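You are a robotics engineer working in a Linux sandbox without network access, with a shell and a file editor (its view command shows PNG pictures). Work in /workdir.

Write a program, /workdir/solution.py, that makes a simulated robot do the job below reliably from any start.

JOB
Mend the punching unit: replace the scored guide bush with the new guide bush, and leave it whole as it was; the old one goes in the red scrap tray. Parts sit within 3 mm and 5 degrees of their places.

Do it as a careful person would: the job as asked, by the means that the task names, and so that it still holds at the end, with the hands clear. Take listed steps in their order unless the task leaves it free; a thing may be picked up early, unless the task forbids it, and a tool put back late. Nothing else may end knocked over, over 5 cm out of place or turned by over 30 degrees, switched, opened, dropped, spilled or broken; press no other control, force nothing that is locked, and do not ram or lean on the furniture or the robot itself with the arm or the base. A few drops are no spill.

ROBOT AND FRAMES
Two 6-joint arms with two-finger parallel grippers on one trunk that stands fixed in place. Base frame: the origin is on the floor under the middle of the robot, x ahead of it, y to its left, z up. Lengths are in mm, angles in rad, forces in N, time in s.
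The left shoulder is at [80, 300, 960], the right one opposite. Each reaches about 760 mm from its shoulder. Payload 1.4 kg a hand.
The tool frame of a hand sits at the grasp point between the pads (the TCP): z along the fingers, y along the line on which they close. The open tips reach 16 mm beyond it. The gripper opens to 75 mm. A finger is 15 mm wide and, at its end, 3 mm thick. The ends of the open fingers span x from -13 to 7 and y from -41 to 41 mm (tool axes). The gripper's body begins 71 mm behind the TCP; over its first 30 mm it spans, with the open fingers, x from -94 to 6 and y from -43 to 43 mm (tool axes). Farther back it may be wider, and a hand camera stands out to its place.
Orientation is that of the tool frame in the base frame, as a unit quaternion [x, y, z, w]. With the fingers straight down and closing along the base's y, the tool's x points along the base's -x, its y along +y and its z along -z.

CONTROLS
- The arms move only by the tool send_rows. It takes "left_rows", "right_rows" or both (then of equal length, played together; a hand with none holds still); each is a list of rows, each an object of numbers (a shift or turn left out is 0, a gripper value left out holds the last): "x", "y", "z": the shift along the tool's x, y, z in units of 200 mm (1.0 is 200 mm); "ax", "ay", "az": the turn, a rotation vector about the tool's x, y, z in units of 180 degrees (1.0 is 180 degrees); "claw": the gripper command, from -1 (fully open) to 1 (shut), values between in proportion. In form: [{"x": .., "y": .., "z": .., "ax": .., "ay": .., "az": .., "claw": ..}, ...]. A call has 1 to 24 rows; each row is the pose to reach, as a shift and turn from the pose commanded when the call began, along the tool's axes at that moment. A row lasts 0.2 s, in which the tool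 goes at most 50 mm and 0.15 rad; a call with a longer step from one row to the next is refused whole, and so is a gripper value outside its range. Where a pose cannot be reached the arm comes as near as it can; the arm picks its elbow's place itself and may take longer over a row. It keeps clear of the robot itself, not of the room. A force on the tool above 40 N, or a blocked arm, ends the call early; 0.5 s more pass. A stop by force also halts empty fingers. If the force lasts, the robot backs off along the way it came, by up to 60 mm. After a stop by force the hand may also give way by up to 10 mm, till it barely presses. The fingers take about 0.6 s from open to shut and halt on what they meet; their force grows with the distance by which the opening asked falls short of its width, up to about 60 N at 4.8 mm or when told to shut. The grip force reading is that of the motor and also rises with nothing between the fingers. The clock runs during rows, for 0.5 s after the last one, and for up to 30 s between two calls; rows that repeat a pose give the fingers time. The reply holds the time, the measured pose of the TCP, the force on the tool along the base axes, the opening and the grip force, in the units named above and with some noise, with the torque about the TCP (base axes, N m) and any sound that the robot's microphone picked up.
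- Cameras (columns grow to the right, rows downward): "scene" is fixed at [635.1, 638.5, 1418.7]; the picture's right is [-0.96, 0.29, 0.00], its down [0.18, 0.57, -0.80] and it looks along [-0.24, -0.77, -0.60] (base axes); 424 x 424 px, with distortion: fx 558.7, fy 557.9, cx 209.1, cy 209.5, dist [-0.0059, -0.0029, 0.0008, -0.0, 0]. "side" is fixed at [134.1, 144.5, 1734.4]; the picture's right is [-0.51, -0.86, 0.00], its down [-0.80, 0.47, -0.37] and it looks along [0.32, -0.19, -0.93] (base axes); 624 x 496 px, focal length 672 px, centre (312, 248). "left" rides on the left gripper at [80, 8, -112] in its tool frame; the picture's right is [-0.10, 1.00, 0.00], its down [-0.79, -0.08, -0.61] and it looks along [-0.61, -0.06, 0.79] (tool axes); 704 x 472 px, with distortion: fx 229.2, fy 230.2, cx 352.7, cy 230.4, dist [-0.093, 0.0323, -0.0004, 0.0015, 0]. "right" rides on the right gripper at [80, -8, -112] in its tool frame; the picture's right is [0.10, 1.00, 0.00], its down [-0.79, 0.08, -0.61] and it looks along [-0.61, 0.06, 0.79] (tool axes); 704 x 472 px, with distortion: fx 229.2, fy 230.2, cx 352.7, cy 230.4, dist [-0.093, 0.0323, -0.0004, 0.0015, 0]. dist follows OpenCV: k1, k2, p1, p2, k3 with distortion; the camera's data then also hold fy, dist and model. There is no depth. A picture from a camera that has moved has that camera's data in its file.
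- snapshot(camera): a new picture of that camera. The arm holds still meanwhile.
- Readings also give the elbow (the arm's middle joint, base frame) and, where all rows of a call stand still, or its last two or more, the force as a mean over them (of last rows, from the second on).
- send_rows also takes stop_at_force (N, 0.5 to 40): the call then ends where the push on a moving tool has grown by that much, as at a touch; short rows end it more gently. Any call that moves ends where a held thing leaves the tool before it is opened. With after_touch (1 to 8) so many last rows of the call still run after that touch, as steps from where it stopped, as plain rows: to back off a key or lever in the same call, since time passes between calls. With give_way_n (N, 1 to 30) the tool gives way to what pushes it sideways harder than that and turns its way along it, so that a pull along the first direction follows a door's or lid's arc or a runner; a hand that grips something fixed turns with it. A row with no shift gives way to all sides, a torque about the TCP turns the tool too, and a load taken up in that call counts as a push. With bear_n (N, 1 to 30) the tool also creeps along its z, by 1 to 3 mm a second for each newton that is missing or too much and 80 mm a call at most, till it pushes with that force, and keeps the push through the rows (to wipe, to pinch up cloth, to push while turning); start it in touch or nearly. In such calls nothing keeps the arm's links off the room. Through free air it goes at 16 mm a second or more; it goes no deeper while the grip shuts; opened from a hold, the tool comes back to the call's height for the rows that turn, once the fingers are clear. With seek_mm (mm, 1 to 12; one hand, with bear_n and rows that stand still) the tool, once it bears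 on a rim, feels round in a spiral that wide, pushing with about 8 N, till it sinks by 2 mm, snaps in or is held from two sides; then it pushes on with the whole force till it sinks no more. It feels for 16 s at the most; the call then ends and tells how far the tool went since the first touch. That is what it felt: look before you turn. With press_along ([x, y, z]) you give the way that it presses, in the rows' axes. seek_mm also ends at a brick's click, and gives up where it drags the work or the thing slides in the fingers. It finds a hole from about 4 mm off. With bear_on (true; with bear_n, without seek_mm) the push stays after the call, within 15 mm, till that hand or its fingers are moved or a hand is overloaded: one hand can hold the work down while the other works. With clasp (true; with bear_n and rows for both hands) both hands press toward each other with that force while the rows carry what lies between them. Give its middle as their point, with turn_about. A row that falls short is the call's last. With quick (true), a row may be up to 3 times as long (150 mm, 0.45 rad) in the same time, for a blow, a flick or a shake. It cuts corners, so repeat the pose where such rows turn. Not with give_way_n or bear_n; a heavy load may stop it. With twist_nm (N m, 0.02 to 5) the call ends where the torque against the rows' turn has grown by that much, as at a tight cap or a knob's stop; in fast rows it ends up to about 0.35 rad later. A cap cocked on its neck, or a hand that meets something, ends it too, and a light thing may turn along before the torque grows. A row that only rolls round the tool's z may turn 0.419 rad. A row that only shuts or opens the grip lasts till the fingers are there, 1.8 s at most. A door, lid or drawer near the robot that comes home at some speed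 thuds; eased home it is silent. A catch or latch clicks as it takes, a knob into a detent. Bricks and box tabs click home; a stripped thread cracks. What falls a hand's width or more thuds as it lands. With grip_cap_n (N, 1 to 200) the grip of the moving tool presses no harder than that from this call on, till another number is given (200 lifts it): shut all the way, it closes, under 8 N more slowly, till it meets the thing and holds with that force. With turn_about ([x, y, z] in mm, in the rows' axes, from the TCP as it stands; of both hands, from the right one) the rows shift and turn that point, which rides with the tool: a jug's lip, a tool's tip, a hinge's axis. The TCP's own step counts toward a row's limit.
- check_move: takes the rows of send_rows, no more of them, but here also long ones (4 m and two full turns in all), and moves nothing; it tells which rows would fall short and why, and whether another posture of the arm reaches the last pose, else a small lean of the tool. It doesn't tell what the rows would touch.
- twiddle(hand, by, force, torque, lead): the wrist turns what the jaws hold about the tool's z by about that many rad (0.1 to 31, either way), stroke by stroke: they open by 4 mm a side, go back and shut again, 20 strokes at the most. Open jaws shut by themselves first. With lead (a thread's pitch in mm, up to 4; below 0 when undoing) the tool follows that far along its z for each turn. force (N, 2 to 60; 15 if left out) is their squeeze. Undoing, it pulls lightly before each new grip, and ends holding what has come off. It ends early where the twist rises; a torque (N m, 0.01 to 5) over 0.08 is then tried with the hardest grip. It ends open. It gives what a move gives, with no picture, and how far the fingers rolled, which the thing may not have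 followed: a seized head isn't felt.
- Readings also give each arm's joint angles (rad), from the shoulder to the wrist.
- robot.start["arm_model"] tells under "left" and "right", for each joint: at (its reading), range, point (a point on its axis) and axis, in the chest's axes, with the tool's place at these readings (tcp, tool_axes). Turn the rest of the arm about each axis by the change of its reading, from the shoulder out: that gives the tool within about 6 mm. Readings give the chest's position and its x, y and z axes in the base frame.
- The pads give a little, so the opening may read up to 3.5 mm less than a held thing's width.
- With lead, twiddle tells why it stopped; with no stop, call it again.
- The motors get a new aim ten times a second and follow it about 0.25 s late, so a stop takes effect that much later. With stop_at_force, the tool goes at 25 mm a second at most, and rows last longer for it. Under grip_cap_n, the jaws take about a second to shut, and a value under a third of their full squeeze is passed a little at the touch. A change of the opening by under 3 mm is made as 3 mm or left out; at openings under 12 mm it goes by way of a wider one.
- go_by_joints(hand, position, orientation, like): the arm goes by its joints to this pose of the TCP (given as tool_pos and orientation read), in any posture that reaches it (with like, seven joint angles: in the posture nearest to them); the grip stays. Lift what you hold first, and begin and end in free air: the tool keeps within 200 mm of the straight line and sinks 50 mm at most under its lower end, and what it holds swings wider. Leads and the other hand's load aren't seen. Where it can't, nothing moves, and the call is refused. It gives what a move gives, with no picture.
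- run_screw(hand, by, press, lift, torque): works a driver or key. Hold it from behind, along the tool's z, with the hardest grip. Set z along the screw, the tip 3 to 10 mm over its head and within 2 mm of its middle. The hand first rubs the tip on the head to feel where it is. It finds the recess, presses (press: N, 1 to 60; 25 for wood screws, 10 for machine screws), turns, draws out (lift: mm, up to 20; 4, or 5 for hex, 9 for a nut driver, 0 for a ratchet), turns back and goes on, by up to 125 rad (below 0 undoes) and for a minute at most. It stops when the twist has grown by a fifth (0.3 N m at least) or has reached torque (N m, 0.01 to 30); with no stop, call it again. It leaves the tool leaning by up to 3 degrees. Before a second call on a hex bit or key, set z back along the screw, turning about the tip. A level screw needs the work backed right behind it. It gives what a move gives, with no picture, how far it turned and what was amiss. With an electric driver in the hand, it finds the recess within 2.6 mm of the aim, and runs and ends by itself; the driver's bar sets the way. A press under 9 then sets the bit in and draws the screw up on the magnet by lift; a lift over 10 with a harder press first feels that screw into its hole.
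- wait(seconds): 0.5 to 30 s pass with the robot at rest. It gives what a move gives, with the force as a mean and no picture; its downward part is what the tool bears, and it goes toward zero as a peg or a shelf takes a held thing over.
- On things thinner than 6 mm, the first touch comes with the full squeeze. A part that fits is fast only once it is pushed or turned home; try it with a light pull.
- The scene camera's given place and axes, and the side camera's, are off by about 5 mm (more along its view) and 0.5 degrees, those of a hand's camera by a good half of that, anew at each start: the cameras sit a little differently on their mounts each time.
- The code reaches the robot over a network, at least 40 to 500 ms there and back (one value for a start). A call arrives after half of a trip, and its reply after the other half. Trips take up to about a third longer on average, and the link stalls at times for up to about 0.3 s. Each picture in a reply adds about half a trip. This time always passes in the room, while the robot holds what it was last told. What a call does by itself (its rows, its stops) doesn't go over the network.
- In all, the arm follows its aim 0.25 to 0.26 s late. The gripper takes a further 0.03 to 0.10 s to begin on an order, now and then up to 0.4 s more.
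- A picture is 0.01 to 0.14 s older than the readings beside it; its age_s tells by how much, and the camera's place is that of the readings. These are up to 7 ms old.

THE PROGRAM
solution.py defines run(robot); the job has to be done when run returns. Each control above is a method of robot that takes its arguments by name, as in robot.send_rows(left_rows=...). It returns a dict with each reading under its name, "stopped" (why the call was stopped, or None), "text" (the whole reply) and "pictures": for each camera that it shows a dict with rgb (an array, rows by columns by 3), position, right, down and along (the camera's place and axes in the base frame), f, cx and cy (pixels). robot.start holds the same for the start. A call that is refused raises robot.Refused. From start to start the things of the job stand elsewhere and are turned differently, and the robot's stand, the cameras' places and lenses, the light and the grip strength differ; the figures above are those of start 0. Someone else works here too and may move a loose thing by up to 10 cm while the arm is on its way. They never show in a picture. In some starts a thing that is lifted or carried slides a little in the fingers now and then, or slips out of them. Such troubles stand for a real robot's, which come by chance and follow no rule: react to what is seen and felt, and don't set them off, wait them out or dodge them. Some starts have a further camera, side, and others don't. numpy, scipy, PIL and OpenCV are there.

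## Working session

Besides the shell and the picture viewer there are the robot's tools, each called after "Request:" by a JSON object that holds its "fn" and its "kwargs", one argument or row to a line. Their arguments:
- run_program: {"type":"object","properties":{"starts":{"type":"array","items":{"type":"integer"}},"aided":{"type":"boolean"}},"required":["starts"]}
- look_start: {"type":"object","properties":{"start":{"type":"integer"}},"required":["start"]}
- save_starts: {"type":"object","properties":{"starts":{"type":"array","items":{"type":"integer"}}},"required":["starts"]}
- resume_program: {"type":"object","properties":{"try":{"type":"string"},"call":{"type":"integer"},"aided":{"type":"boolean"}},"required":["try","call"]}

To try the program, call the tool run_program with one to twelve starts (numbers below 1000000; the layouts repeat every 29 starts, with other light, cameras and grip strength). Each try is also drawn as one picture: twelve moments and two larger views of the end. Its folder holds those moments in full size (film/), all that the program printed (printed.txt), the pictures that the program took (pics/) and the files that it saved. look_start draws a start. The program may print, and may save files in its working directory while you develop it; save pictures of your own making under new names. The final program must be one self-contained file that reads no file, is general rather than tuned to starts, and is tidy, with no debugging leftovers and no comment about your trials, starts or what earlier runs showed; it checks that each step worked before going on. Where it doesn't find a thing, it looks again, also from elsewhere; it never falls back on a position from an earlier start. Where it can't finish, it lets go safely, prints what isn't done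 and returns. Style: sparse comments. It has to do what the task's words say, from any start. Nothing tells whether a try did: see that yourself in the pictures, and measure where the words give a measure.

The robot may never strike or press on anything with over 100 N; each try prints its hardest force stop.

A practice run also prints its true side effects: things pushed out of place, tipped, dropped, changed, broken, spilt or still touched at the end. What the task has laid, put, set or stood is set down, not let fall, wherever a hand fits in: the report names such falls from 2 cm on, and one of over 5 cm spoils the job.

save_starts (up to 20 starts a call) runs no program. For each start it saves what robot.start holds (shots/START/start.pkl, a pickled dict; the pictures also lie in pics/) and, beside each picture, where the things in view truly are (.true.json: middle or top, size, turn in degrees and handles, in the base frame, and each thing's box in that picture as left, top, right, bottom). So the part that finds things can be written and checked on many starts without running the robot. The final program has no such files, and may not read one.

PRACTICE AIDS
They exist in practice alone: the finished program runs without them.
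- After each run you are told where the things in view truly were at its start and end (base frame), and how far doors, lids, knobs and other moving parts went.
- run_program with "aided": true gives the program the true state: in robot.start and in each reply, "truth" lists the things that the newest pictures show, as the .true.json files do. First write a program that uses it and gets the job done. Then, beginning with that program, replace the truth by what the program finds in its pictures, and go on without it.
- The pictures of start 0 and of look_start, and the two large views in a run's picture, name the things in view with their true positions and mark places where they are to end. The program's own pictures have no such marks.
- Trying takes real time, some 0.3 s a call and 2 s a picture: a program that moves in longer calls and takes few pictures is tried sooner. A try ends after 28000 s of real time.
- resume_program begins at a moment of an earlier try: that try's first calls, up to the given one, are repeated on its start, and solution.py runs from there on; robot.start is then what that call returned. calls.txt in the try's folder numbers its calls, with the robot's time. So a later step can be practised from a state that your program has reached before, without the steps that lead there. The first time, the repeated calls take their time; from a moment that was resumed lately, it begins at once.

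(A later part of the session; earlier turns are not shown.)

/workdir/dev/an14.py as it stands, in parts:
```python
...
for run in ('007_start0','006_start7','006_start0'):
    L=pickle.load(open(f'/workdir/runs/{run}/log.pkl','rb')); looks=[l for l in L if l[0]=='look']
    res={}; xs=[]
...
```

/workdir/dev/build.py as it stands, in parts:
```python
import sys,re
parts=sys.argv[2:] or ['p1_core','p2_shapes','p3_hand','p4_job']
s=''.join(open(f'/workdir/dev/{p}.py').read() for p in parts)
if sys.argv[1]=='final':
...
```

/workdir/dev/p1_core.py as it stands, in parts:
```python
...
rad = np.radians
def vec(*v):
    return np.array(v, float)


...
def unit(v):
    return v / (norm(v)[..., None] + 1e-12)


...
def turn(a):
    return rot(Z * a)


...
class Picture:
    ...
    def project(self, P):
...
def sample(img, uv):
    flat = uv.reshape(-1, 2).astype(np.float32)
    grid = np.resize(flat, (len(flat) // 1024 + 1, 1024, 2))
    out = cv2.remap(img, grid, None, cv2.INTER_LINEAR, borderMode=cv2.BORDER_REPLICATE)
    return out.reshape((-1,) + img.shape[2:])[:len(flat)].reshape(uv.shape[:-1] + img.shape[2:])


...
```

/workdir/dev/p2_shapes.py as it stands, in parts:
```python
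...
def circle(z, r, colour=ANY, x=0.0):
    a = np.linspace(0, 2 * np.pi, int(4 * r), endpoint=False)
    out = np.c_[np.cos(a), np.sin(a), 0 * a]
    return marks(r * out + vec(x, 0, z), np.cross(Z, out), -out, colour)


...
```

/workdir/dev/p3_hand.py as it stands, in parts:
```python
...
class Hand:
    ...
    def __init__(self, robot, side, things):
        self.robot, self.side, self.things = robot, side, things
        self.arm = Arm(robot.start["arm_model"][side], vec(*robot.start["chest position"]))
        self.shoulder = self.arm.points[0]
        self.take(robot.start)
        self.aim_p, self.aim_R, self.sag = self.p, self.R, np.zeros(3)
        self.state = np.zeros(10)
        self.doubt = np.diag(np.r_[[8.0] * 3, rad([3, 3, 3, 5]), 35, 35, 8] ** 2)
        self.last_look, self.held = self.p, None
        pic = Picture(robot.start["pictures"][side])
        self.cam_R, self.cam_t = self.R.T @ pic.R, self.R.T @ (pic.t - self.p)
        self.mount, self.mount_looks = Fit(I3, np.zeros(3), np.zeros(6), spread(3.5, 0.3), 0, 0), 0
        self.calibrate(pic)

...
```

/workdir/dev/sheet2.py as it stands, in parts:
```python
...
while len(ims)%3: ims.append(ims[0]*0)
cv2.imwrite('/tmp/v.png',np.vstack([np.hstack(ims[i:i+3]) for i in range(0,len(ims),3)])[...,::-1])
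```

Request:
{"fn": "run_program", "kwargs": {
  "starts": [2,3,4,9,16,17,18,22,25,27,28,5],
  "aided": true
}}

```text
start 2: the program ran to its end; ended at 40 s after 10 calls; force stops 0; side effects: none; picture: runs/009_start2/film.png
truly, at the start (base frame, mm): guide bush middle [429.0, -355.0, 767.0], turned -9.0 degrees; stripper spring middle [483.0, -172.0, 849.0], turned -90.0 degrees; spring collar middle [483.0, -172.0, 871.0], turned -90.0 degrees; headed punch middle [483.0, -172.0, 838.0], turned -90.0 degrees; scored guide bush middle [483.0, -172.0, 811.0], turned -90.0 degrees; red scrap tray top [473.0, 50.0, 744.0], turned -90.0 degrees; blue plug gauge middle [425.0, 247.0, 773.0], turned -90.0 degrees; green plug gauge middle [449.0, 203.0, 773.0], turned -90.0 degrees; white plug gauge middle [473.0, 247.0, 773.0], turned -90.0 degrees; tool block middle [463.0, -265.0, 755.0], turned -90.0 degrees; punching unit frame middle [483.0, -116.0, 781.0], turned -90.0 degrees; red plug gauge middle [497.0, 203.0, 773.0], turned -90.0 degrees; stamped bracket middle [417.0, 420.0, 751.0], turned -90.0 degrees; gauge block middle [473.0, 225.0, 751.0], turned -90.0 degrees; yellow plug gauge middle [521.0, 247.0, 773.0], turned -90.0 degrees; leaflet middle [657.0, -200.0, 873.0], turned -90.0 degrees
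truly, at the end (base frame, mm): guide bush middle [429.0, -355.0, 767.0], turned -9.0 degrees; stripper spring middle [483.0, -172.0, 849.0], turned -90.0 degrees; spring collar middle [483.0, -172.0, 871.0], turned -90.0 degrees; headed punch middle [483.0, -172.0, 838.0], turned -90.0 degrees; scored guide bush middle [483.0, -172.0, 811.0], turned -90.0 degrees; red scrap tray top [473.0, 50.0, 744.0], turned -90.0 degrees; punching unit frame middle [483.0, -116.0, 781.0], turned -90.0 degrees; blue plug gauge middle [425.0, 247.0, 773.0], turned -90.0 degrees; stamped bracket middle [417.0, 420.0, 751.0], turned -90.0 degrees; tool block middle [463.0, -265.0, 755.0], turned -90.0 degrees; scrap tray middle [473.0, 50.0, 754.0], turned -90.0 degrees; white plug gauge middle [473.0, 247.0, 773.0], turned -90.0 degrees; green plug gauge middle [449.0, 203.0, 773.0], turned -90.0 degrees; leaflet middle [657.0, -200.0, 873.0], turned -90.0 degrees; gauge block middle [473.0, 225.0, 751.0], turned -90.0 degrees; red plug gauge middle [497.0, 203.0, 773.0], turned -90.0 degrees
left 0.56 0.87 229 [ 461. -160.  734.]
right 0.81 0.97 256 [ 460. -178.  730.]

start 3: the program ran to its end; ended at 39 s after 10 calls; force stops 0; side effects: none; picture: runs/009_start3/film.png
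truly, at the start (base frame, mm): guide bush middle [549.0, -209.0, 767.0], turned 80.0 degrees; stripper spring middle [483.0, -122.0, 849.0], turned -90.0 degrees; spring collar middle [483.0, -122.0, 871.0], turned -90.0 degrees; headed punch middle [483.0, -122.0, 838.0], turned -90.0 degrees; scored guide bush middle [483.0, -122.0, 811.0], turned -90.0 degrees; red scrap tray top [473.0, 100.0, 744.0], turned -90.0 degrees; tool block middle [463.0, -215.0, 755.0], turned -90.0 degrees; punching unit frame middle [483.0, -66.0, 781.0], turned -90.0 degrees; scrap tray middle [473.0, 100.0, 754.0], turned -90.0 degrees; green plug gauge middle [449.0, 253.0, 773.0], turned -90.0 degrees; blue plug gauge middle [425.0, 297.0, 773.0], turned -90.0 degrees; red plug gauge middle [497.0, 253.0, 773.0], turned -90.0 degrees; white plug gauge middle [473.0, 297.0, 773.0], turned -90.0 degrees; gauge block middle [473.0, 275.0, 751.0], turned -90.0 degrees; yellow plug gauge middle [521.0, 297.0, 773.0], turned -90.0 degrees
truly, at the end (base frame, mm): guide bush middle [549.0, -209.0, 767.0], turned 80.0 degrees; stripper spring middle [483.0, -122.0, 849.0], turned -90.0 degrees; spring collar middle [483.0, -122.0, 871.0], turned -90.0 degrees; headed punch middle [483.0, -122.0, 838.0], turned -90.0 degrees; scored guide bush middle [483.0, -122.0, 811.0], turned -90.0 degrees; red scrap tray top [473.0, 100.0, 744.0], turned -90.0 degrees; punching unit frame middle [483.0, -66.0, 781.0], turned -90.0 degrees; blue plug gauge middle [425.0, 297.0, 773.0], turned -90.0 degrees; tool block middle [463.0, -215.0, 755.0], turned -90.0 degrees; white plug gauge middle [473.0, 297.0, 773.0], turned -90.0 degrees; green plug gauge middle [449.0, 253.0, 773.0], turned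 -90.0 degrees; scrap tray middle [473.0, 100.0, 754.0], turned -90.0 degrees; stamped bracket middle [417.0, 470.0, 751.0], turned -90.0 degrees; red plug gauge middle [497.0, 253.0, 773.0], turned -90.0 degrees; gauge block middle [473.0, 275.0, 751.0], turned -90.0 degrees; yellow plug gauge middle [521.0, 297.0, 773.0], turned -90.0 degrees
left 0.72 0.9 234 [445. -98. 718.]
right 0.71 0.95 250 [ 473. -153.  743.]

start 4: the program ran to its end; ended at 33 s after 10 calls; force stops 0; side effects: none; picture: runs/009_start4/film.png
truly, at the start (base frame, mm): guide bush middle [417.0, -252.0, 767.0], turned -29.0 degrees; stripper spring middle [483.0, -122.0, 849.0], turned -90.0 degrees; spring collar middle [483.0, -122.0, 871.0], turned -90.0 degrees; headed punch middle [483.0, -122.0, 838.0], turned -90.0 degrees; scored guide bush middle [483.0, -122.0, 811.0], turned -90.0 degrees; red scrap tray top [473.0, 100.0, 744.0], turned -90.0 degrees; blue plug gauge middle [425.0, 297.0, 773.0], turned -90.0 degrees; green plug gauge middle [449.0, 253.0, 773.0], turned -90.0 degrees; white plug gauge middle [473.0, 297.0, 773.0], turned -90.0 degrees; red plug gauge middle [497.0, 253.0, 773.0], turned -90.0 degrees; gauge block middle [473.0, 275.0, 751.0], turned -90.0 degrees; yellow plug gauge middle [521.0, 297.0, 773.0], turned -90.0 degrees; punching unit frame middle [483.0, -66.0, 781.0], turned -90.0 degrees; stamped bracket middle [417.0, 470.0, 751.0], turned -90.0 degrees; tool block middle [491.0, -246.0, 755.0], turned -77.0 degrees; scrap tray middle [473.0, 100.0, 754.0], turned -90.0 degrees
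truly, at the end (base frame, mm): guide bush middle [417.0, -252.0, 767.0], turned -29.0 degrees; stripper spring middle [483.0, -122.0, 849.0], turned -90.0 degrees; spring collar middle [483.0, -122.0, 871.0], turned -90.0 degrees; headed punch middle [483.0, -122.0, 838.0], turned -90.0 degrees; scored guide bush middle [483.0, -122.0, 811.0], turned -90.0 degrees; red scrap tray top [473.0, 100.0, 744.0], turned -90.0 degrees; punching unit frame middle [483.0, -66.0, 781.0], turned -90.0 degrees; blue plug gauge middle [425.0, 297.0, 773.0], turned -90.0 degrees; white plug gauge middle [473.0, 297.0, 773.0], turned -90.0 degrees; green plug gauge middle [449.0, 253.0, 773.0], turned -90.0 degrees; scrap tray middle [473.0, 100.0, 754.0], turned -90.0 degrees; stamped bracket middle [417.0, 470.0, 751.0], turned -90.0 degrees; tool block middle [491.0, -246.0, 755.0], turned -77.0 degrees; red plug gauge middle [497.0, 253.0, 773.0], turned -90.0 degrees; gauge block middle [473.0, 275.0, 751.0], turned -90.0 degrees; yellow plug gauge middle [521.0, 297.0, 773.0], turned -90.0 degrees
left 0.83 0.89 235 [ 494. -109.  752.]
right 0.87 0.97 255 [ 488. -116.  757.]

start 9: the program ran to its end; ended at 55 s after 10 calls; force stops 0; side effects: none; picture: runs/009_start9/film.png
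truly, at the start (base frame, mm): guide bush middle [325.0, -394.0, 767.0], turned -119.0 degrees; stripper spring middle [362.0, -463.0, 849.0], turned -135.0 degrees; spring collar middle [362.0, -463.0, 871.0], turned -135.0 degrees; headed punch middle [362.0, -463.0, 838.0], turned -135.0 degrees; scored guide bush middle [362.0, -463.0, 811.0], turned -135.0 degrees; red scrap tray top [511.0, -299.0, 744.0], turned -135.0 degrees; tool block middle [282.0, -515.0, 755.0], turned -135.0 degrees; punching unit frame middle [401.0, -424.0, 781.0], turned -135.0 degrees; leaflet middle [526.0, -549.0, 873.0], turned -135.0 degrees
truly, at the end (base frame, mm): guide bush middle [325.0, -394.0, 767.0], turned -119.0 degrees; stripper spring middle [362.0, -463.0, 849.0], turned -135.0 degrees; spring collar middle [362.0, -463.0, 871.0], turned -135.0 degrees; headed punch middle [362.0, -463.0, 838.0], turned -135.0 degrees; scored guide bush middle [362.0, -463.0, 811.0], turned -135.0 degrees; red scrap tray top [511.0, -299.0, 744.0], turned -135.0 degrees; punching unit frame middle [401.0, -424.0, 781.0], turned -135.0 degrees; tool block middle [282.0, -515.0, 755.0], turned -135.0 degrees; scrap tray middle [511.0, -299.0, 754.0], turned -135.0 degrees; leaflet middle [526.0, -549.0, 873.0], turned -135.0 degrees; green plug gauge middle [603.0, -174.0, 773.0], turned -135.0 degrees; red plug gauge middle [636.0, -208.0, 773.0], turned -135.0 degrees
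right 0.79 0.92 245 [ 356. -471.  750.]

start 16: the program ran to its end; ended at 30 s after 10 calls; force stops 0; side effects: none; picture: runs/009_start16/film.png
truly, at the start (base frame, mm): guide bush middle [395.0, -313.0, 767.0], turned 91.0 degrees; stripper spring middle [483.0, -172.0, 849.0], turned -90.0 degrees; spring collar middle [483.0, -172.0, 871.0], turned -90.0 degrees; headed punch middle [483.0, -172.0, 838.0], turned -90.0 degrees; scored guide bush middle [483.0, -172.0, 811.0], turned -90.0 degrees; red scrap tray top [473.0, 50.0, 744.0], turned -90.0 degrees; blue plug gauge middle [425.0, 247.0, 773.0], turned -90.0 degrees; green plug gauge middle [449.0, 203.0, 773.0], turned -90.0 degrees; white plug gauge middle [473.0, 247.0, 773.0], turned -90.0 degrees; tool block middle [471.0, -293.0, 755.0], turned -94.0 degrees; stamped bracket middle [417.0, 420.0, 751.0], turned -90.0 degrees; red plug gauge middle [497.0, 203.0, 773.0], turned -90.0 degrees; gauge block middle [473.0, 225.0, 751.0], turned -90.0 degrees; yellow plug gauge middle [521.0, 247.0, 773.0], turned -90.0 degrees; punching unit frame middle [483.0, -116.0, 781.0], turned -90.0 degrees; scrap tray middle [473.0, 50.0, 754.0], turned -90.0 degrees
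truly, at the end (base frame, mm): guide bush middle [395.0, -313.0, 767.0], turned 91.0 degrees; stripper spring middle [483.0, -172.0, 849.0], turned -90.0 degrees; spring collar middle [483.0, -172.0, 871.0], turned -90.0 degrees; headed punch middle [483.0, -172.0, 838.0], turned -90.0 degrees; scored guide bush middle [483.0, -172.0, 811.0], turned -90.0 degrees; red scrap tray top [473.0, 50.0, 744.0], turned -90.0 degrees; punching unit frame middle [483.0, -116.0, 781.0], turned -90.0 degrees; blue plug gauge middle [425.0, 247.0, 773.0], turned -90.0 degrees; stamped bracket middle [417.0, 420.0, 751.0], turned -90.0 degrees; scrap tray middle [473.0, 50.0, 754.0], turned -90.0 degrees; white plug gauge middle [473.0, 247.0, 773.0], turned -90.0 degrees; tool block middle [471.0, -293.0, 755.0], turned -94.0 degrees; green plug gauge middle [449.0, 203.0, 773.0], turned -90.0 degrees; yellow plug gauge middle [521.0, 247.0, 773.0], turned -90.0 degrees; gauge block middle [473.0, 225.0, 751.0], turned -90.0 degrees; red plug gauge middle [497.0, 203.0, 773.0], turned -90.0 degrees
left 0.77 0.94 252 [ 472. -178.  760.]
right 0.83 0.97 256 [ 464. -173.  732.]

start 17: the program ran to its end; ended at 37 s after 10 calls; force stops 0; side effects: none; picture: runs/009_start17/film.png
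truly, at the start (base frame, mm): guide bush middle [566.0, -196.0, 767.0], turned -178.0 degrees; stripper spring middle [483.0, -122.0, 849.0], turned -90.0 degrees; spring collar middle [483.0, -122.0, 871.0], turned -90.0 degrees; headed punch middle [483.0, -122.0, 838.0], turned -90.0 degrees; scored guide bush middle [483.0, -122.0, 811.0], turned -90.0 degrees; red scrap tray top [473.0, 100.0, 744.0], turned -90.0 degrees; tool block middle [463.0, -215.0, 755.0], turned -90.0 degrees; punching unit frame middle [483.0, -66.0, 781.0], turned -90.0 degrees; scrap tray middle [473.0, 100.0, 754.0], turned -90.0 degrees; green plug gauge middle [449.0, 253.0, 773.0], turned -90.0 degrees; blue plug gauge middle [425.0, 297.0, 773.0], turned -90.0 degrees; red plug gauge middle [497.0, 253.0, 773.0], turned -90.0 degrees; white plug gauge middle [473.0, 297.0, 773.0], turned -90.0 degrees; gauge block middle [473.0, 275.0, 751.0], turned -90.0 degrees; yellow plug gauge middle [521.0, 297.0, 773.0], turned -90.0 degrees
truly, at the end (base frame, mm): guide bush middle [566.0, -196.0, 767.0], turned -178.0 degrees; stripper spring middle [483.0, -122.0, 849.0], turned -90.0 degrees; spring collar middle [483.0, -122.0, 871.0], turned -90.0 degrees; headed punch middle [483.0, -122.0, 838.0], turned -90.0 degrees; scored guide bush middle [483.0, -122.0, 811.0], turned -90.0 degrees; red scrap tray top [473.0, 100.0, 744.0], turned -90.0 degrees; punching unit frame middle [483.0, -66.0, 781.0], turned -90.0 degrees; blue plug gauge middle [425.0, 297.0, 773.0], turned -90.0 degrees; tool block middle [463.0, -215.0, 755.0], turned -90.0 degrees; white plug gauge middle [473.0, 297.0, 773.0], turned -90.0 degrees; green plug gauge middle [449.0, 253.0, 773.0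], turned -90.0 degrees; stamped bracket middle [417.0, 470.0, 751.0], turned -90.0 degrees; scrap tray middle [473.0, 100.0, 754.0], turned -90.0 degrees; red plug gauge middle [497.0, 253.0, 773.0], turned -90.0 degrees; gauge block middle [473.0, 275.0, 751.0], turned -90.0 degrees; yellow plug gauge middle [521.0, 297.0, 773.0], turned -90.0 degrees
left 0.58 0.94 246 [ 486. -107.  732.]
right 0.66 0.96 252 [ 472. -139.  737.]

start 18: the program ran to its end; ended at 70 s after 10 calls; force stops 0; side effects: none; picture: runs/009_start18/film.png
truly, at the start (base frame, mm): guide bush middle [628.0, 225.0, 767.0], turned -8.0 degrees; stripper spring middle [534.0, 220.0, 849.0], turned -45.0 degrees; spring collar middle [534.0, 220.0, 871.0], turned -45.0 degrees; headed punch middle [534.0, 220.0, 838.0], turned -45.0 degrees; scored guide bush middle [534.0, 220.0, 811.0], turned -45.0 degrees; red scrap tray top [370.0, 370.0, 744.0], turned -45.0 degrees; scrap tray middle [370.0, 370.0, 754.0], turned -45.0 degrees; green plug gauge middle [245.0, 461.0, 773.0], turned -45.0 degrees; punching unit frame middle [495.0, 259.0, 781.0], turned -45.0 degrees; red plug gauge middle [279.0, 495.0, 773.0], turned -45.0 degrees; door middle [298.0, -511.0, 999.0], turned to 0.0 degrees (shut 0.0, open 100.0); blue plug gauge middle [197.0, 475.0, 773.0], turned -45.0 degrees; white plug gauge middle [231.0, 509.0, 773.0], turned -45.0 degrees; gauge block middle [246.0, 494.0, 751.0], turned -45.0 degrees; yellow plug gauge middle [264.0, 543.0, 773.0], turned -45.0 degrees; leaflet middle [666.0, 383.0, 873.0], turned -45.0 degrees
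truly, at the end (base frame, mm): guide bush middle [628.0, 225.0, 767.0], turned -8.0 degrees; stripper spring middle [534.0, 220.0, 849.0], turned -45.0 degrees; spring collar middle [534.0, 220.0, 871.0], turned -45.0 degrees; headed punch middle [534.0, 220.0, 838.0], turned -45.0 degrees; scored guide bush middle [534.0, 220.0, 811.0], turned -45.0 degrees; red scrap tray top [370.0, 370.0, 744.0], turned -45.0 degrees; door middle [298.0, -511.0, 999.0], turned to 0.0 degrees (shut 0.0, open 100.0); scrap tray middle [370.0, 370.0, 754.0], turned -45.0 degrees; green plug gauge middle [245.0, 461.0, 773.0], turned -45.0 degrees; red plug gauge middle [279.0, 495.0, 773.0], turned -45.0 degrees; punching unit frame middle [495.0, 259.0, 781.0], turned -45.0 degrees; blue plug gauge middle [197.0, 475.0, 773.0], turned -45.0 degrees; white plug gauge middle [231.0, 509.0, 773.0], turned -45.0 degrees; gauge block middle [246.0, 494.0, 751.0], turned -45.0 degrees; yellow plug gauge middle [264.0, 543.0, 773.0], turned -45.0 degrees; leaflet middle [666.0, 383.0, 873.0], turned -45.0 degrees
truly, parts that move: door turns from 0 (shut) to 100 (open) degrees: 0 at the start, 0 to 0 on the way, 0 at the end
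right 0.79 0.95 233 [531. 216. 742.]

start 22: the program ran to its end; ended at 40 s after 10 calls; force stops 0; side effects: none; picture: runs/009_start22/film.png
truly, at the start (base frame, mm): guide bush middle [394.0, -358.0, 767.0], turned 154.0 degrees; stripper spring middle [483.0, -172.0, 849.0], turned -90.0 degrees; spring collar middle [483.0, -172.0, 871.0], turned -90.0 degrees; headed punch middle [483.0, -172.0, 838.0], turned -90.0 degrees; scored guide bush middle [483.0, -172.0, 811.0], turned -90.0 degrees; red scrap tray top [473.0, 50.0, 744.0], turned -90.0 degrees; blue plug gauge middle [425.0, 247.0, 773.0], turned -90.0 degrees; green plug gauge middle [449.0, 203.0, 773.0], turned -90.0 degrees; white plug gauge middle [473.0, 247.0, 773.0], turned -90.0 degrees; tool block middle [463.0, -265.0, 755.0], turned -90.0 degrees; stamped bracket middle [417.0, 420.0, 751.0], turned -90.0 degrees; red plug gauge middle [497.0, 203.0, 773.0], turned -90.0 degrees; gauge block middle [473.0, 225.0, 751.0], turned -90.0 degrees; yellow plug gauge middle [521.0, 247.0, 773.0], turned -90.0 degrees; punching unit frame middle [483.0, -116.0, 781.0], turned -90.0 degrees; scrap tray middle [473.0, 50.0, 754.0], turned -90.0 degrees
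truly, at the end (base frame, mm): guide bush middle [394.0, -358.0, 767.0], turned 154.0 degrees; stripper spring middle [483.0, -172.0, 849.0], turned -90.0 degrees; spring collar middle [483.0, -172.0, 871.0], turned -90.0 degrees; headed punch middle [483.0, -172.0, 838.0], turned -90.0 degrees; scored guide bush middle [483.0, -172.0, 811.0], turned -90.0 degrees; red scrap tray top [473.0, 50.0, 744.0], turned -90.0 degrees; punching unit frame middle [483.0, -116.0, 781.0], turned -90.0 degrees; tool block middle [463.0, -265.0, 755.0], turned -90.0 degrees; blue plug gauge middle [425.0, 247.0, 773.0], turned -90.0 degrees; stamped bracket middle [417.0, 420.0, 751.0], turned -90.0 degrees; scrap tray middle [473.0, 50.0, 754.0], turned -90.0 degrees; white plug gauge middle [473.0, 247.0, 773.0], turned -90.0 degrees; green plug gauge middle [449.0, 203.0, 773.0], turned -90.0 degrees; yellow plug gauge middle [521.0, 247.0, 773.0], turned -90.0 degrees; gauge block middle [473.0, 225.0, 751.0], turned -90.0 degrees; red plug gauge middle [497.0, 203.0, 773.0], turned -90.0 degrees
left 0.72 0.94 247 [ 461. -179.  737.]
right 0.87 0.94 248 [ 495. -185.  748.]

start 25: the program ran to its end; ended at 42 s after 10 calls; force stops 0; side effects: none; picture: runs/009_start25/film.png
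truly, at the start (base frame, mm): guide bush middle [417.0, -249.0, 767.0], turned 159.0 degrees; stripper spring middle [483.0, -122.0, 849.0], turned -90.0 degrees; spring collar middle [483.0, -122.0, 871.0], turned -90.0 degrees; headed punch middle [483.0, -122.0, 838.0], turned -90.0 degrees; scored guide bush middle [483.0, -122.0, 811.0], turned -90.0 degrees; red scrap tray top [473.0, 100.0, 744.0], turned -90.0 degrees; blue plug gauge middle [425.0, 297.0, 773.0], turned -90.0 degrees; green plug gauge middle [449.0, 253.0, 773.0], turned -90.0 degrees; white plug gauge middle [473.0, 297.0, 773.0], turned -90.0 degrees; red plug gauge middle [497.0, 253.0, 773.0], turned -90.0 degrees; gauge block middle [473.0, 275.0, 751.0], turned -90.0 degrees; tool block middle [493.0, -249.0, 755.0], turned -96.0 degrees; yellow plug gauge middle [521.0, 297.0, 773.0], turned -90.0 degrees; punching unit frame middle [483.0, -66.0, 781.0], turned -90.0 degrees; stamped bracket middle [417.0, 470.0, 751.0], turned -90.0 degrees; scrap tray middle [473.0, 100.0, 754.0], turned -90.0 degrees
truly, at the end (base frame, mm): guide bush middle [417.0, -249.0, 767.0], turned 159.0 degrees; stripper spring middle [483.0, -122.0, 849.0], turned -90.0 degrees; spring collar middle [483.0, -122.0, 871.0], turned -90.0 degrees; headed punch middle [483.0, -122.0, 838.0], turned -90.0 degrees; scored guide bush middle [483.0, -122.0, 811.0], turned -90.0 degrees; red scrap tray top [473.0, 100.0, 744.0], turned -90.0 degrees; punching unit frame middle [483.0, -66.0, 781.0], turned -90.0 degrees; blue plug gauge middle [425.0, 297.0, 773.0], turned -90.0 degrees; white plug gauge middle [473.0, 297.0, 773.0], turned -90.0 degrees; green plug gauge middle [449.0, 253.0, 773.0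], turned -90.0 degrees; scrap tray middle [473.0, 100.0, 754.0], turned -90.0 degrees; stamped bracket middle [417.0, 470.0, 751.0], turned -90.0 degrees; tool block middle [493.0, -249.0, 755.0], turned -96.0 degrees; red plug gauge middle [497.0, 253.0, 773.0], turned -90.0 degrees; gauge block middle [473.0, 275.0, 751.0], turned -90.0 degrees; yellow plug gauge middle [521.0, 297.0, 773.0], turned -90.0 degrees
left 0.74 0.87 231 [ 491. -115.  759.]
right 0.88 0.92 245 [ 486. -130.  754.]

start 27: the program ran to its end; ended at 64 s after 10 calls; force stops 0; side effects: none; picture: runs/009_start27/film.png
truly, at the start (base frame, mm): guide bush middle [527.0, 255.0, 767.0], turned -63.0 degrees; stripper spring middle [463.0, 220.0, 849.0], turned -45.0 degrees; spring collar middle [463.0, 220.0, 871.0], turned -45.0 degrees; headed punch middle [463.0, 220.0, 838.0], turned -45.0 degrees; scored guide bush middle [463.0, 220.0, 811.0], turned -45.0 degrees; red scrap tray top [299.0, 370.0, 744.0], turned -45.0 degrees; scrap tray middle [299.0, 370.0, 754.0], turned -45.0 degrees; punching unit frame middle [424.0, 259.0, 781.0], turned -45.0 degrees; door middle [228.0, -511.0, 999.0], turned to 0.0 degrees (shut 0.0, open 100.0); green plug gauge middle [174.0, 461.0, 773.0], turned -45.0 degrees; red plug gauge middle [208.0, 495.0, 773.0], turned -45.0 degrees; blue plug gauge middle [126.0, 475.0, 773.0], turned -45.0 degrees; white plug gauge middle [160.0, 509.0, 773.0], turned -45.0 degrees; gauge block middle [175.0, 494.0, 751.0], turned -45.0 degrees; yellow plug gauge middle [194.0, 543.0, 773.0], turned -45.0 degrees; tool block middle [515.0, 140.0, 755.0], turned -45.0 degrees
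truly, at the end (base frame, mm): guide bush middle [527.0, 255.0, 767.0], turned -63.0 degrees; stripper spring middle [463.0, 220.0, 849.0], turned -45.0 degrees; spring collar middle [463.0, 220.0, 871.0], turned -45.0 degrees; headed punch middle [463.0, 220.0, 838.0], turned -45.0 degrees; scored guide bush middle [463.0, 220.0, 811.0], turned -45.0 degrees; red scrap tray top [299.0, 370.0, 744.0], turned -45.0 degrees; door middle [228.0, -511.0, 999.0], turned to -0.0 degrees (shut 0.0, open 100.0); green plug gauge middle [174.0, 461.0, 773.0], turned -45.0 degrees; scrap tray middle [299.0, 370.0, 754.0], turned -45.0 degrees; red plug gauge middle [208.0, 495.0, 773.0], turned -45.0 degrees; blue plug gauge middle [126.0, 475.0, 773.0], turned -45.0 degrees; white plug gauge middle [160.0, 509.0, 773.0], turned -45.0 degrees; punching unit frame middle [424.0, 259.0, 781.0], turned -45.0 degrees; gauge block middle [175.0, 494.0, 751.0], turned -45.0 degrees; yellow plug gauge middle [194.0, 543.0, 773.0], turned -45.0 degrees; tool block middle [515.0, 140.0, 755.0], turned -45.0 degrees
truly, parts that move: door turns from 0 (shut) to 100 (open) degrees: 0 at the start, 0 to 0 on the way, -0 at the end
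right 0.72 0.92 246 [490. 193. 727.]

start 28: the program ran to its end; ended at 36 s after 10 calls; force stops 0; side effects: none; picture: runs/009_start28/film.png
truly, at the start (base frame, mm): guide bush middle [363.0, -137.0, 767.0], turned 87.0 degrees; stripper spring middle [483.0, -122.0, 849.0], turned -90.0 degrees; spring collar middle [483.0, -122.0, 871.0], turned -90.0 degrees; headed punch middle [483.0, -122.0, 838.0], turned -90.0 degrees; scored guide bush middle [483.0, -122.0, 811.0], turned -90.0 degrees; red scrap tray top [473.0, 100.0, 744.0], turned -90.0 degrees; blue plug gauge middle [425.0, 297.0, 773.0], turned -90.0 degrees; green plug gauge middle [449.0, 253.0, 773.0], turned -90.0 degrees; white plug gauge middle [473.0, 297.0, 773.0], turned -90.0 degrees; red plug gauge middle [497.0, 253.0, 773.0], turned -90.0 degrees; punching unit frame middle [483.0, -66.0, 781.0], turned -90.0 degrees; gauge block middle [473.0, 275.0, 751.0], turned -90.0 degrees; tool block middle [463.0, -215.0, 755.0], turned -90.0 degrees; yellow plug gauge middle [521.0, 297.0, 773.0], turned -90.0 degrees; stamped bracket middle [417.0, 470.0, 751.0], turned -90.0 degrees; scrap tray middle [473.0, 100.0, 754.0], turned -90.0 degrees
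truly, at the end (base frame, mm): guide bush middle [363.0, -137.0, 767.0], turned 87.0 degrees; stripper spring middle [483.0, -122.0, 849.0], turned -90.0 degrees; spring collar middle [483.0, -122.0, 871.0], turned -90.0 degrees; headed punch middle [483.0, -122.0, 838.0], turned -90.0 degrees; scored guide bush middle [483.0, -122.0, 811.0], turned -90.0 degrees; red scrap tray top [473.0, 100.0, 744.0], turned -90.0 degrees; punching unit frame middle [483.0, -66.0, 781.0], turned -90.0 degrees; blue plug gauge middle [425.0, 297.0, 773.0], turned -90.0 degrees; white plug gauge middle [473.0, 297.0, 773.0], turned -90.0 degrees; green plug gauge middle [449.0, 253.0, 773.0], turned -90.0 degrees; tool block middle [463.0, -215.0, 755.0], turned -90.0 degrees; stamped bracket middle [417.0, 470.0, 751.0], turned -90.0 degrees; scrap tray middle [473.0, 100.0, 754.0], turned -90.0 degrees; red plug gauge middle [497.0, 253.0, 773.0], turned -90.0 degrees; gauge block middle [473.0, 275.0, 751.0], turned -90.0 degrees; yellow plug gauge middle [521.0, 297.0, 773.0], turned -90.0 degrees
left 0.68 0.89 234 [520. -85. 764.]
right 0.9 0.91 238 [ 464. -129.  737.]

start 5: the program ran to its end; ended at 37 s after 10 calls; force stops 0; side effects: none; picture: runs/009_start5/film.png
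truly, at the start (base frame, mm): guide bush middle [421.0, -134.0, 767.0], turned 1.0 degrees; stripper spring middle [483.0, -122.0, 849.0], turned -90.0 degrees; spring collar middle [483.0, -122.0, 871.0], turned -90.0 degrees; headed punch middle [483.0, -122.0, 838.0], turned -90.0 degrees; scored guide bush middle [483.0, -122.0, 811.0], turned -90.0 degrees; red scrap tray top [473.0, 100.0, 744.0], turned -90.0 degrees; tool block middle [463.0, -215.0, 755.0], turned -90.0 degrees; punching unit frame middle [483.0, -66.0, 781.0], turned -90.0 degrees; scrap tray middle [473.0, 100.0, 754.0], turned -90.0 degrees; green plug gauge middle [449.0, 253.0, 773.0], turned -90.0 degrees; blue plug gauge middle [425.0, 297.0, 773.0], turned -90.0 degrees; red plug gauge middle [497.0, 253.0, 773.0], turned -90.0 degrees; white plug gauge middle [473.0, 297.0, 773.0], turned -90.0 degrees; gauge block middle [473.0, 275.0, 751.0], turned -90.0 degrees; leaflet middle [658.0, -99.0, 873.0], turned -89.0 degrees; yellow plug gauge middle [521.0, 297.0, 773.0], turned -90.0 degrees
truly, at the end (base frame, mm): guide bush middle [421.0, -134.0, 767.0], turned 1.0 degrees; stripper spring middle [483.0, -122.0, 849.0], turned -90.0 degrees; spring collar middle [483.0, -122.0, 871.0], turned -90.0 degrees; headed punch middle [483.0, -122.0, 838.0], turned -90.0 degrees; scored guide bush middle [483.0, -122.0, 811.0], turned -90.0 degrees; red scrap tray top [473.0, 100.0, 744.0], turned -90.0 degrees; punching unit frame middle [483.0, -66.0, 781.0], turned -90.0 degrees; blue plug gauge middle [425.0, 297.0, 773.0], turned -90.0 degrees; tool block middle [463.0, -215.0, 755.0], turned -90.0 degrees; white plug gauge middle [473.0, 297.0, 773.0], turned -90.0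 degrees; green plug gauge middle [449.0, 253.0, 773.0], turned -90.0 degrees; stamped bracket middle [417.0, 470.0, 751.0], turned -90.0 degrees; scrap tray middle [473.0, 100.0, 754.0], turned -90.0 degrees; leaflet middle [658.0, -99.0, 873.0], turned -89.0 degrees; red plug gauge middle [497.0, 253.0, 773.0], turned -90.0 degrees; gauge block middle [473.0, 275.0, 751.0], turned -90.0 degrees
left 0.82 0.91 243 [ 490. -123.  758.]
right 0.71 0.83 220 [ 475. -123.  749.]
```

```bash
cd /workdir; cat > dev/lib.py <<'E'
import sys,pickle,time,glob
exec(''.join(open(f'/workdir/dev/{p}.py').read() for p in ('p1_core','p2_shapes','p3_hand')))
np.set_printoptions(precision=1,suppress=True,linewidth=200)
def load(run):
    return pickle.load(open(f'/workdir/runs/{run}/log.pkl','rb'))
def looks(run): return [l for l in load(run) if l[0]=='look']
def picture(l):
    d=l[4]; pic=Picture(l[2]['pictures'][d['side']]); pic.R,pic.t,pic.tcp,pic.axes,pic.eye=d['R'],d['t'],d['tcp'],d['axes'],d['eye']; pic.gap=d['gap']; return pic
def truth(l,known=None):
    T=dict(known or {}); T.update({t['name']:t for t in l[2].get('truth',[])}); return T
def toW(T,name):
    fr=T['punching unit frame']; yaw=rad(fr['yaw']+90); O=vec(*fr['centre'])-turn(yaw)@vec(0,55.5,41)
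    return turn(-yaw)@(vec(*T[name]['centre'])-O),rad(T[name]['yaw']-fr['yaw'])
def crop(pic,C,w,S=400,label='',marks=()):
    c=pic.project(C); k=S/w*((C-pic.t)@pic.R[:,2])/230
    M=np.array([[-k,0,S/2+k*c[0]],[0,-k,S/2+k*c[1]]])
    a=cv2.warpAffine(pic.img,M,(S,S),flags=cv2.INTER_CUBIC); a=(255*(a.clip(0,255)/max(1,np.percentile(a,99.7))).clip(0,1)**0.8).astype(np.uint8).copy()
    for P in marks:
        for u in pic.project(P)@M[:,:2].T+M[:,2]: cv2.circle(a,(int(u[0]),int(u[1])),1,(0,255,255),-1)
    cv2.putText(a,label,(4,16),0,.5,(0,255,255),1); return a
def sheet(ims,n=4):
    while len(ims)%n: ims.append(ims[0]*0)
    cv2.imwrite('/tmp/v.png',np.vstack([np.hstack(ims[i:i+n]) for i in range(0,len(ims),n)])[...,::-1])
E
cat > /tmp/a.py <<'E'
exec(open('/workdir/dev/lib.py').read())
ims=[]
for s in (2,3,4,9,16,17,18,22,25,27,28,5):
    L=looks(f'009_start{s}'); print(s,[(round(l[4]['share'],2),l[4]['count'],l[4]['t'].round().tolist()) for l in L[2:]])
    ims.append(crop(picture(L[2]),vec(0,-70,20),330,380,str(s)))
sheet(ims)
E
python3 /tmp/a.py
```

```text
2 [(np.float64(0.94), 233, [-253.0, -89.0, 374.0]), (np.float64(0.97), 258, [-241.0, -143.0, 373.0]), (np.float64(1.0), 274, [-205.0, 9.0, 375.0])]
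3 [(np.float64(0.9), 211, [-237.0, -115.0, 378.0]), (np.float64(0.95), 250, [-239.0, -161.0, 374.0]), (np.float64(0.93), 250, [-198.0, -17.0, 373.0])]
4 [(np.float64(0.95), 252, [-202.0, -95.0, 375.0]), (np.float64(0.89), 234, [-243.0, -184.0, 376.0]), (np.float64(0.9), 256, [-186.0, -15.0, 382.0])]
9 [(np.float64(0.93), 248, [-211.0, -85.0, 371.0]), (np.float64(0.9), 238, [-247.0, -117.0, 376.0]), (np.float64(0.92), 260, [-197.0, -17.0, 379.0])]
16 [(np.float64(0.95), 236, [-259.0, -85.0, 377.0]), (np.float64(0.97), 256, [-249.0, -141.0, 378.0]), (np.float64(1.0), 280, [-211.0, 13.0, 376.0])]
17 [(np.float64(0.94), 212, [-236.0, -100.0, 379.0]), (np.float64(0.96), 254, [-237.0, -162.0, 373.0]), (np.float64(0.98), 250, [-207.0, -16.0, 373.0])]
18 [(np.float64(0.85), 214, [-124.0, 203.0, 378.0]), (np.float64(0.96), 80, [-106.0, 86.0, 363.0]), (np.float64(0.9), 215, [-170.0, 308.0, 376.0])]
22 [(np.float64(0.93), 214, [-237.0, -84.0, 376.0]), (np.float64(0.92), 244, [-247.0, -138.0, 376.0]), (np.float64(0.95), 269, [-202.0, 1.0, 374.0])]
25 [(np.float64(0.83), 210, [-198.0, -73.0, 384.0]), (np.float64(0.93), 246, [-246.0, -171.0, 382.0]), (np.float64(0.89), 236, [-199.0, -22.0, 374.0])]
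27 [(np.float64(0.83), 226, [-121.0, 183.0, 370.0]), (np.float64(0.93), 124, [-90.0, 74.0, 376.0]), (np.float64(0.89), 196, [-164.0, 313.0, 376.0])]
28 [(np.float64(0.88), 218, [-232.0, -117.0, 372.0]), (np.float64(0.89), 233, [-243.0, -174.0, 377.0]), (np.float64(0.98), 276, [-203.0, -14.0, 383.0])]
5 [(np.float64(0.81), 222, [-196.0, -115.0, 374.0]), (np.float64(0.86), 227, [-243.0, -171.0, 379.0]), (np.float64(0.83), 236, [-196.0, -22.0, 375.0])]
```

View /tmp/v.png

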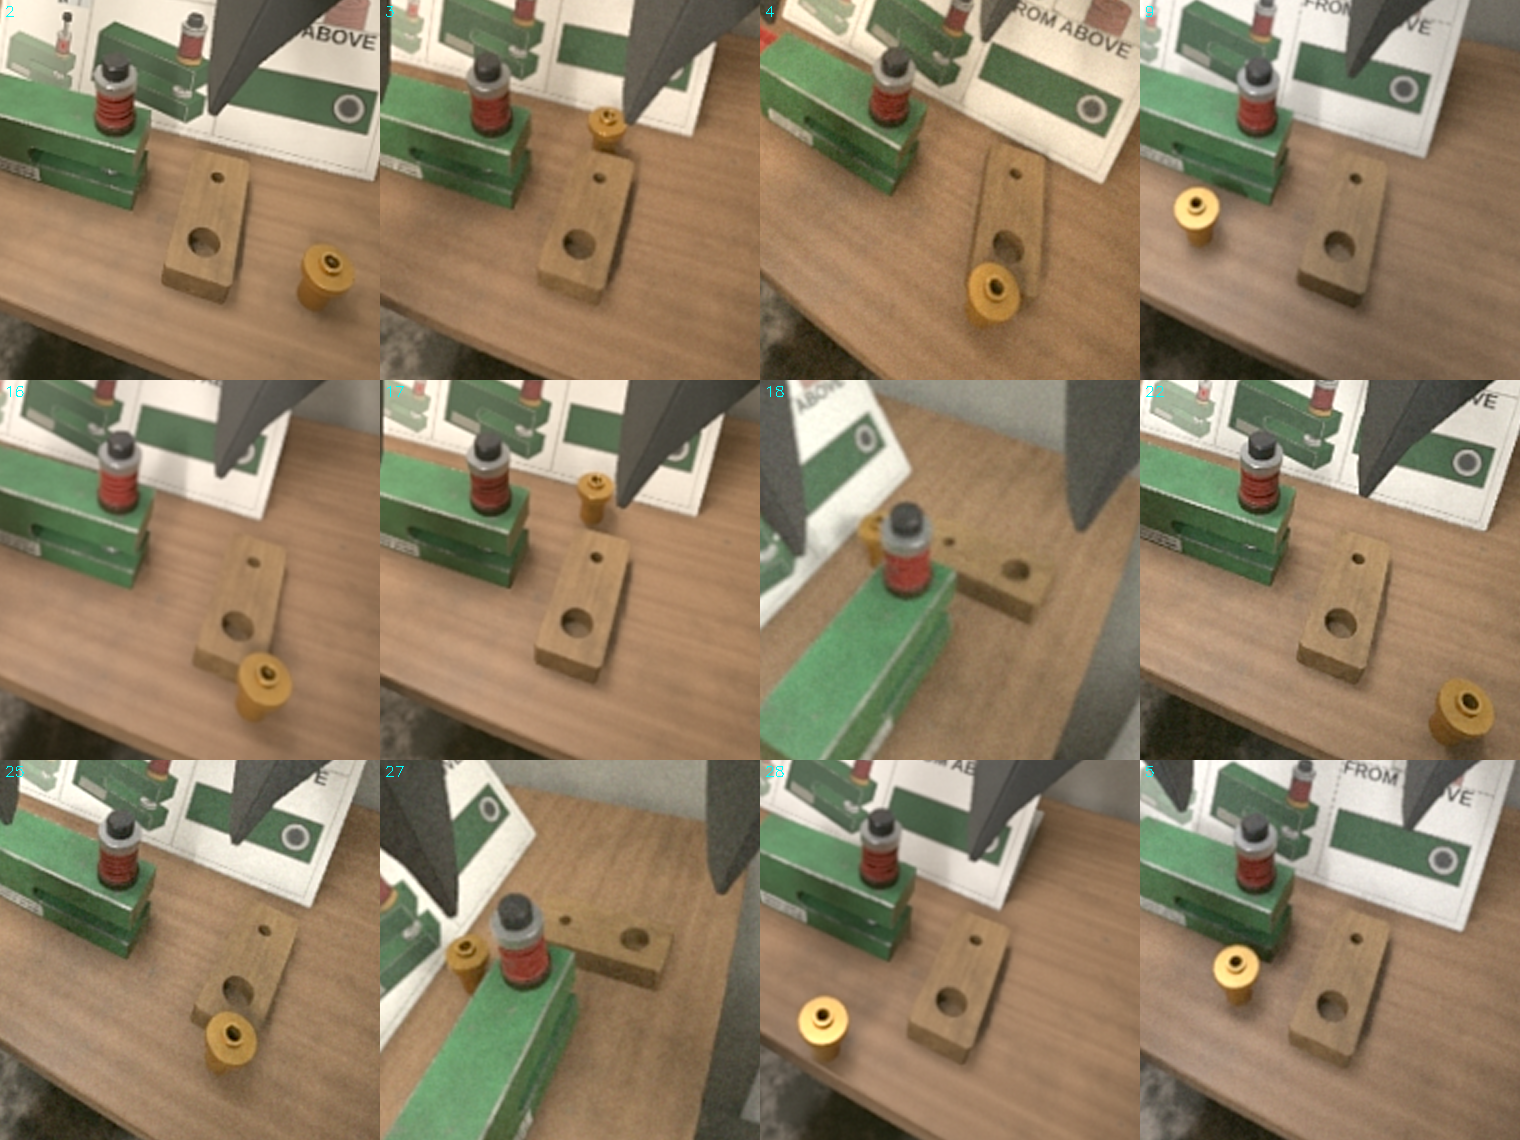

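```bash
cd /workdir; cat > /tmp/a.py <<'E'
exec(open('/workdir/dev/lib.py').read())
np.set_printoptions(precision=2)
for s in (2,3,4,9,16,17,18,22,25,27,28,5):
    L=looks(f'009_start{s}'); T={}
    for l in L: T=truth(l,T)
    pic=picture(L[2]); lg=np.log(cv2.GaussianBlur(pic.img,(0,0),.7)+5)
    b=toW(T,'guide bush')[0]*(1,1,0); v=unit((pic.t-b)*(1,1,0)); u=np.cross(Z,v)
    def c(P):
        a=sample(lg,pic.project(np.array(P))).mean(0); return vec(a[0]-a[1],a[1]-a[2],a[1])
    t=toW(T,'scrap tray')[0] if 'scrap tray' in T else vec(-10,222,14)
    print(s,'flange',c([b+48*Z+13*w for w in (u,-u,v)]),'shank',c([b+12*v+Z*z for z in (5,12)]),'table',c([vec(-100,100,0),vec(-110,60,0)]),'block',c([vec(-20,-94,30),vec(-15,-104,30)]),'tray',c([t,t+20*X]),'old',c([vec(0,0,87)+18*unit(pic.t*(1,1,0))]),'spring',c([vec(0,0,z)+15*unit(pic.t*(1,1,0)) for z in (100,105,110)]))
E
python3 /tmp/a.py
```

```text
2 flange [0.35 0.73 4.56] shank [0.42 0.76 3.97] table [0.27 0.32 4.69] block [0.27 0.41 4.61] tray [0.87 0.2  4.35] old [-0.03  0.46  3.85] spring [0.94 0.29 3.6 ]
3 flange [0.36 0.75 4.64] shank [0.31 0.48 4.56] table [0.32 0.37 4.54] block [0.3  0.45 4.56] tray [0.93 0.22 4.27] old [0.   0.59 3.6 ] spring [0.93 0.34 3.56]
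4 flange [0.38 0.84 4.49] shank [0.44 0.81 4.04] table [0.32 0.37 4.46] block [0.32 0.42 4.3 ] tray [0.94 0.25 4.12] old [0.05 0.52 3.36] spring [1.   0.47 3.26]
9 flange [0.22 0.5  5.08] shank [0.34 0.48 3.97] table [0.23 0.23 4.66] block [0.22 0.3  4.36] tray [0.82 0.1  4.24] old [-0.07  0.33  3.77] spring [0.94 0.2  3.54]
16 flange [0.34 0.69 4.79] shank [0.4  0.69 4.34] table [0.27 0.27 4.77] block [0.29 0.36 4.74] tray [0.87 0.13 4.46] old [0.04 0.43 4.  ] spring [0.99 0.22 3.9 ]
17 flange [0.31 0.62 4.76] shank [0.45 0.89 3.92] table [0.28 0.3  4.76] block [0.27 0.38 4.66] tray [0.88 0.17 4.4 ] old [-0.14  0.37  4.06] spring [0.84 0.35 3.49]
18 flange [0.18 0.38 4.51] shank [0.22 0.49 4.33] table [0.24 0.33 4.58] block [0.23 0.44 4.6 ] tray [0.48 0.08 4.69] old [-0.    0.55  3.82] spring [0.93 0.28 3.79]
22 flange [0.3  0.66 4.31] shank [0.34 0.61 3.82] table [0.24 0.25 4.63] block [0.23 0.35 4.51] tray [0.85 0.12 4.27] old [-0.15  0.45  3.82] spring [0.91 0.31 3.42]
25 flange [0.31 0.72 4.1 ] shank [0.38 0.73 3.92] table [0.24 0.26 4.57] block [0.23 0.37 4.41] tray [0.83 0.15 4.24] old [-0.3   0.35  4.31] spring [0.7  0.4  3.39]
27 flange [0.32 0.75 4.43] shank [-0.12  0.43  4.38] table [0.25 0.31 4.42] block [0.25 0.45 4.34] tray [0.56 0.09 4.57] old [-0.03  0.64  3.49] spring [0.87 0.3  3.57]
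28 flange [0.29 0.68 4.83] shank [0.27 0.35 4.06] table [0.27 0.27 4.51] block [0.26 0.35 4.47] tray [0.89 0.13 4.15] old [-0.08  0.41  3.59] spring [0.9  0.3  3.33]
5 flange [0.23 0.55 4.99] shank [0.29 0.37 3.99] table [0.23 0.23 4.57] block [0.23 0.3  4.44] tray [0.86 0.11 4.21] old [-0.12  0.29  3.84] spring [0.9  0.25 3.31]
```

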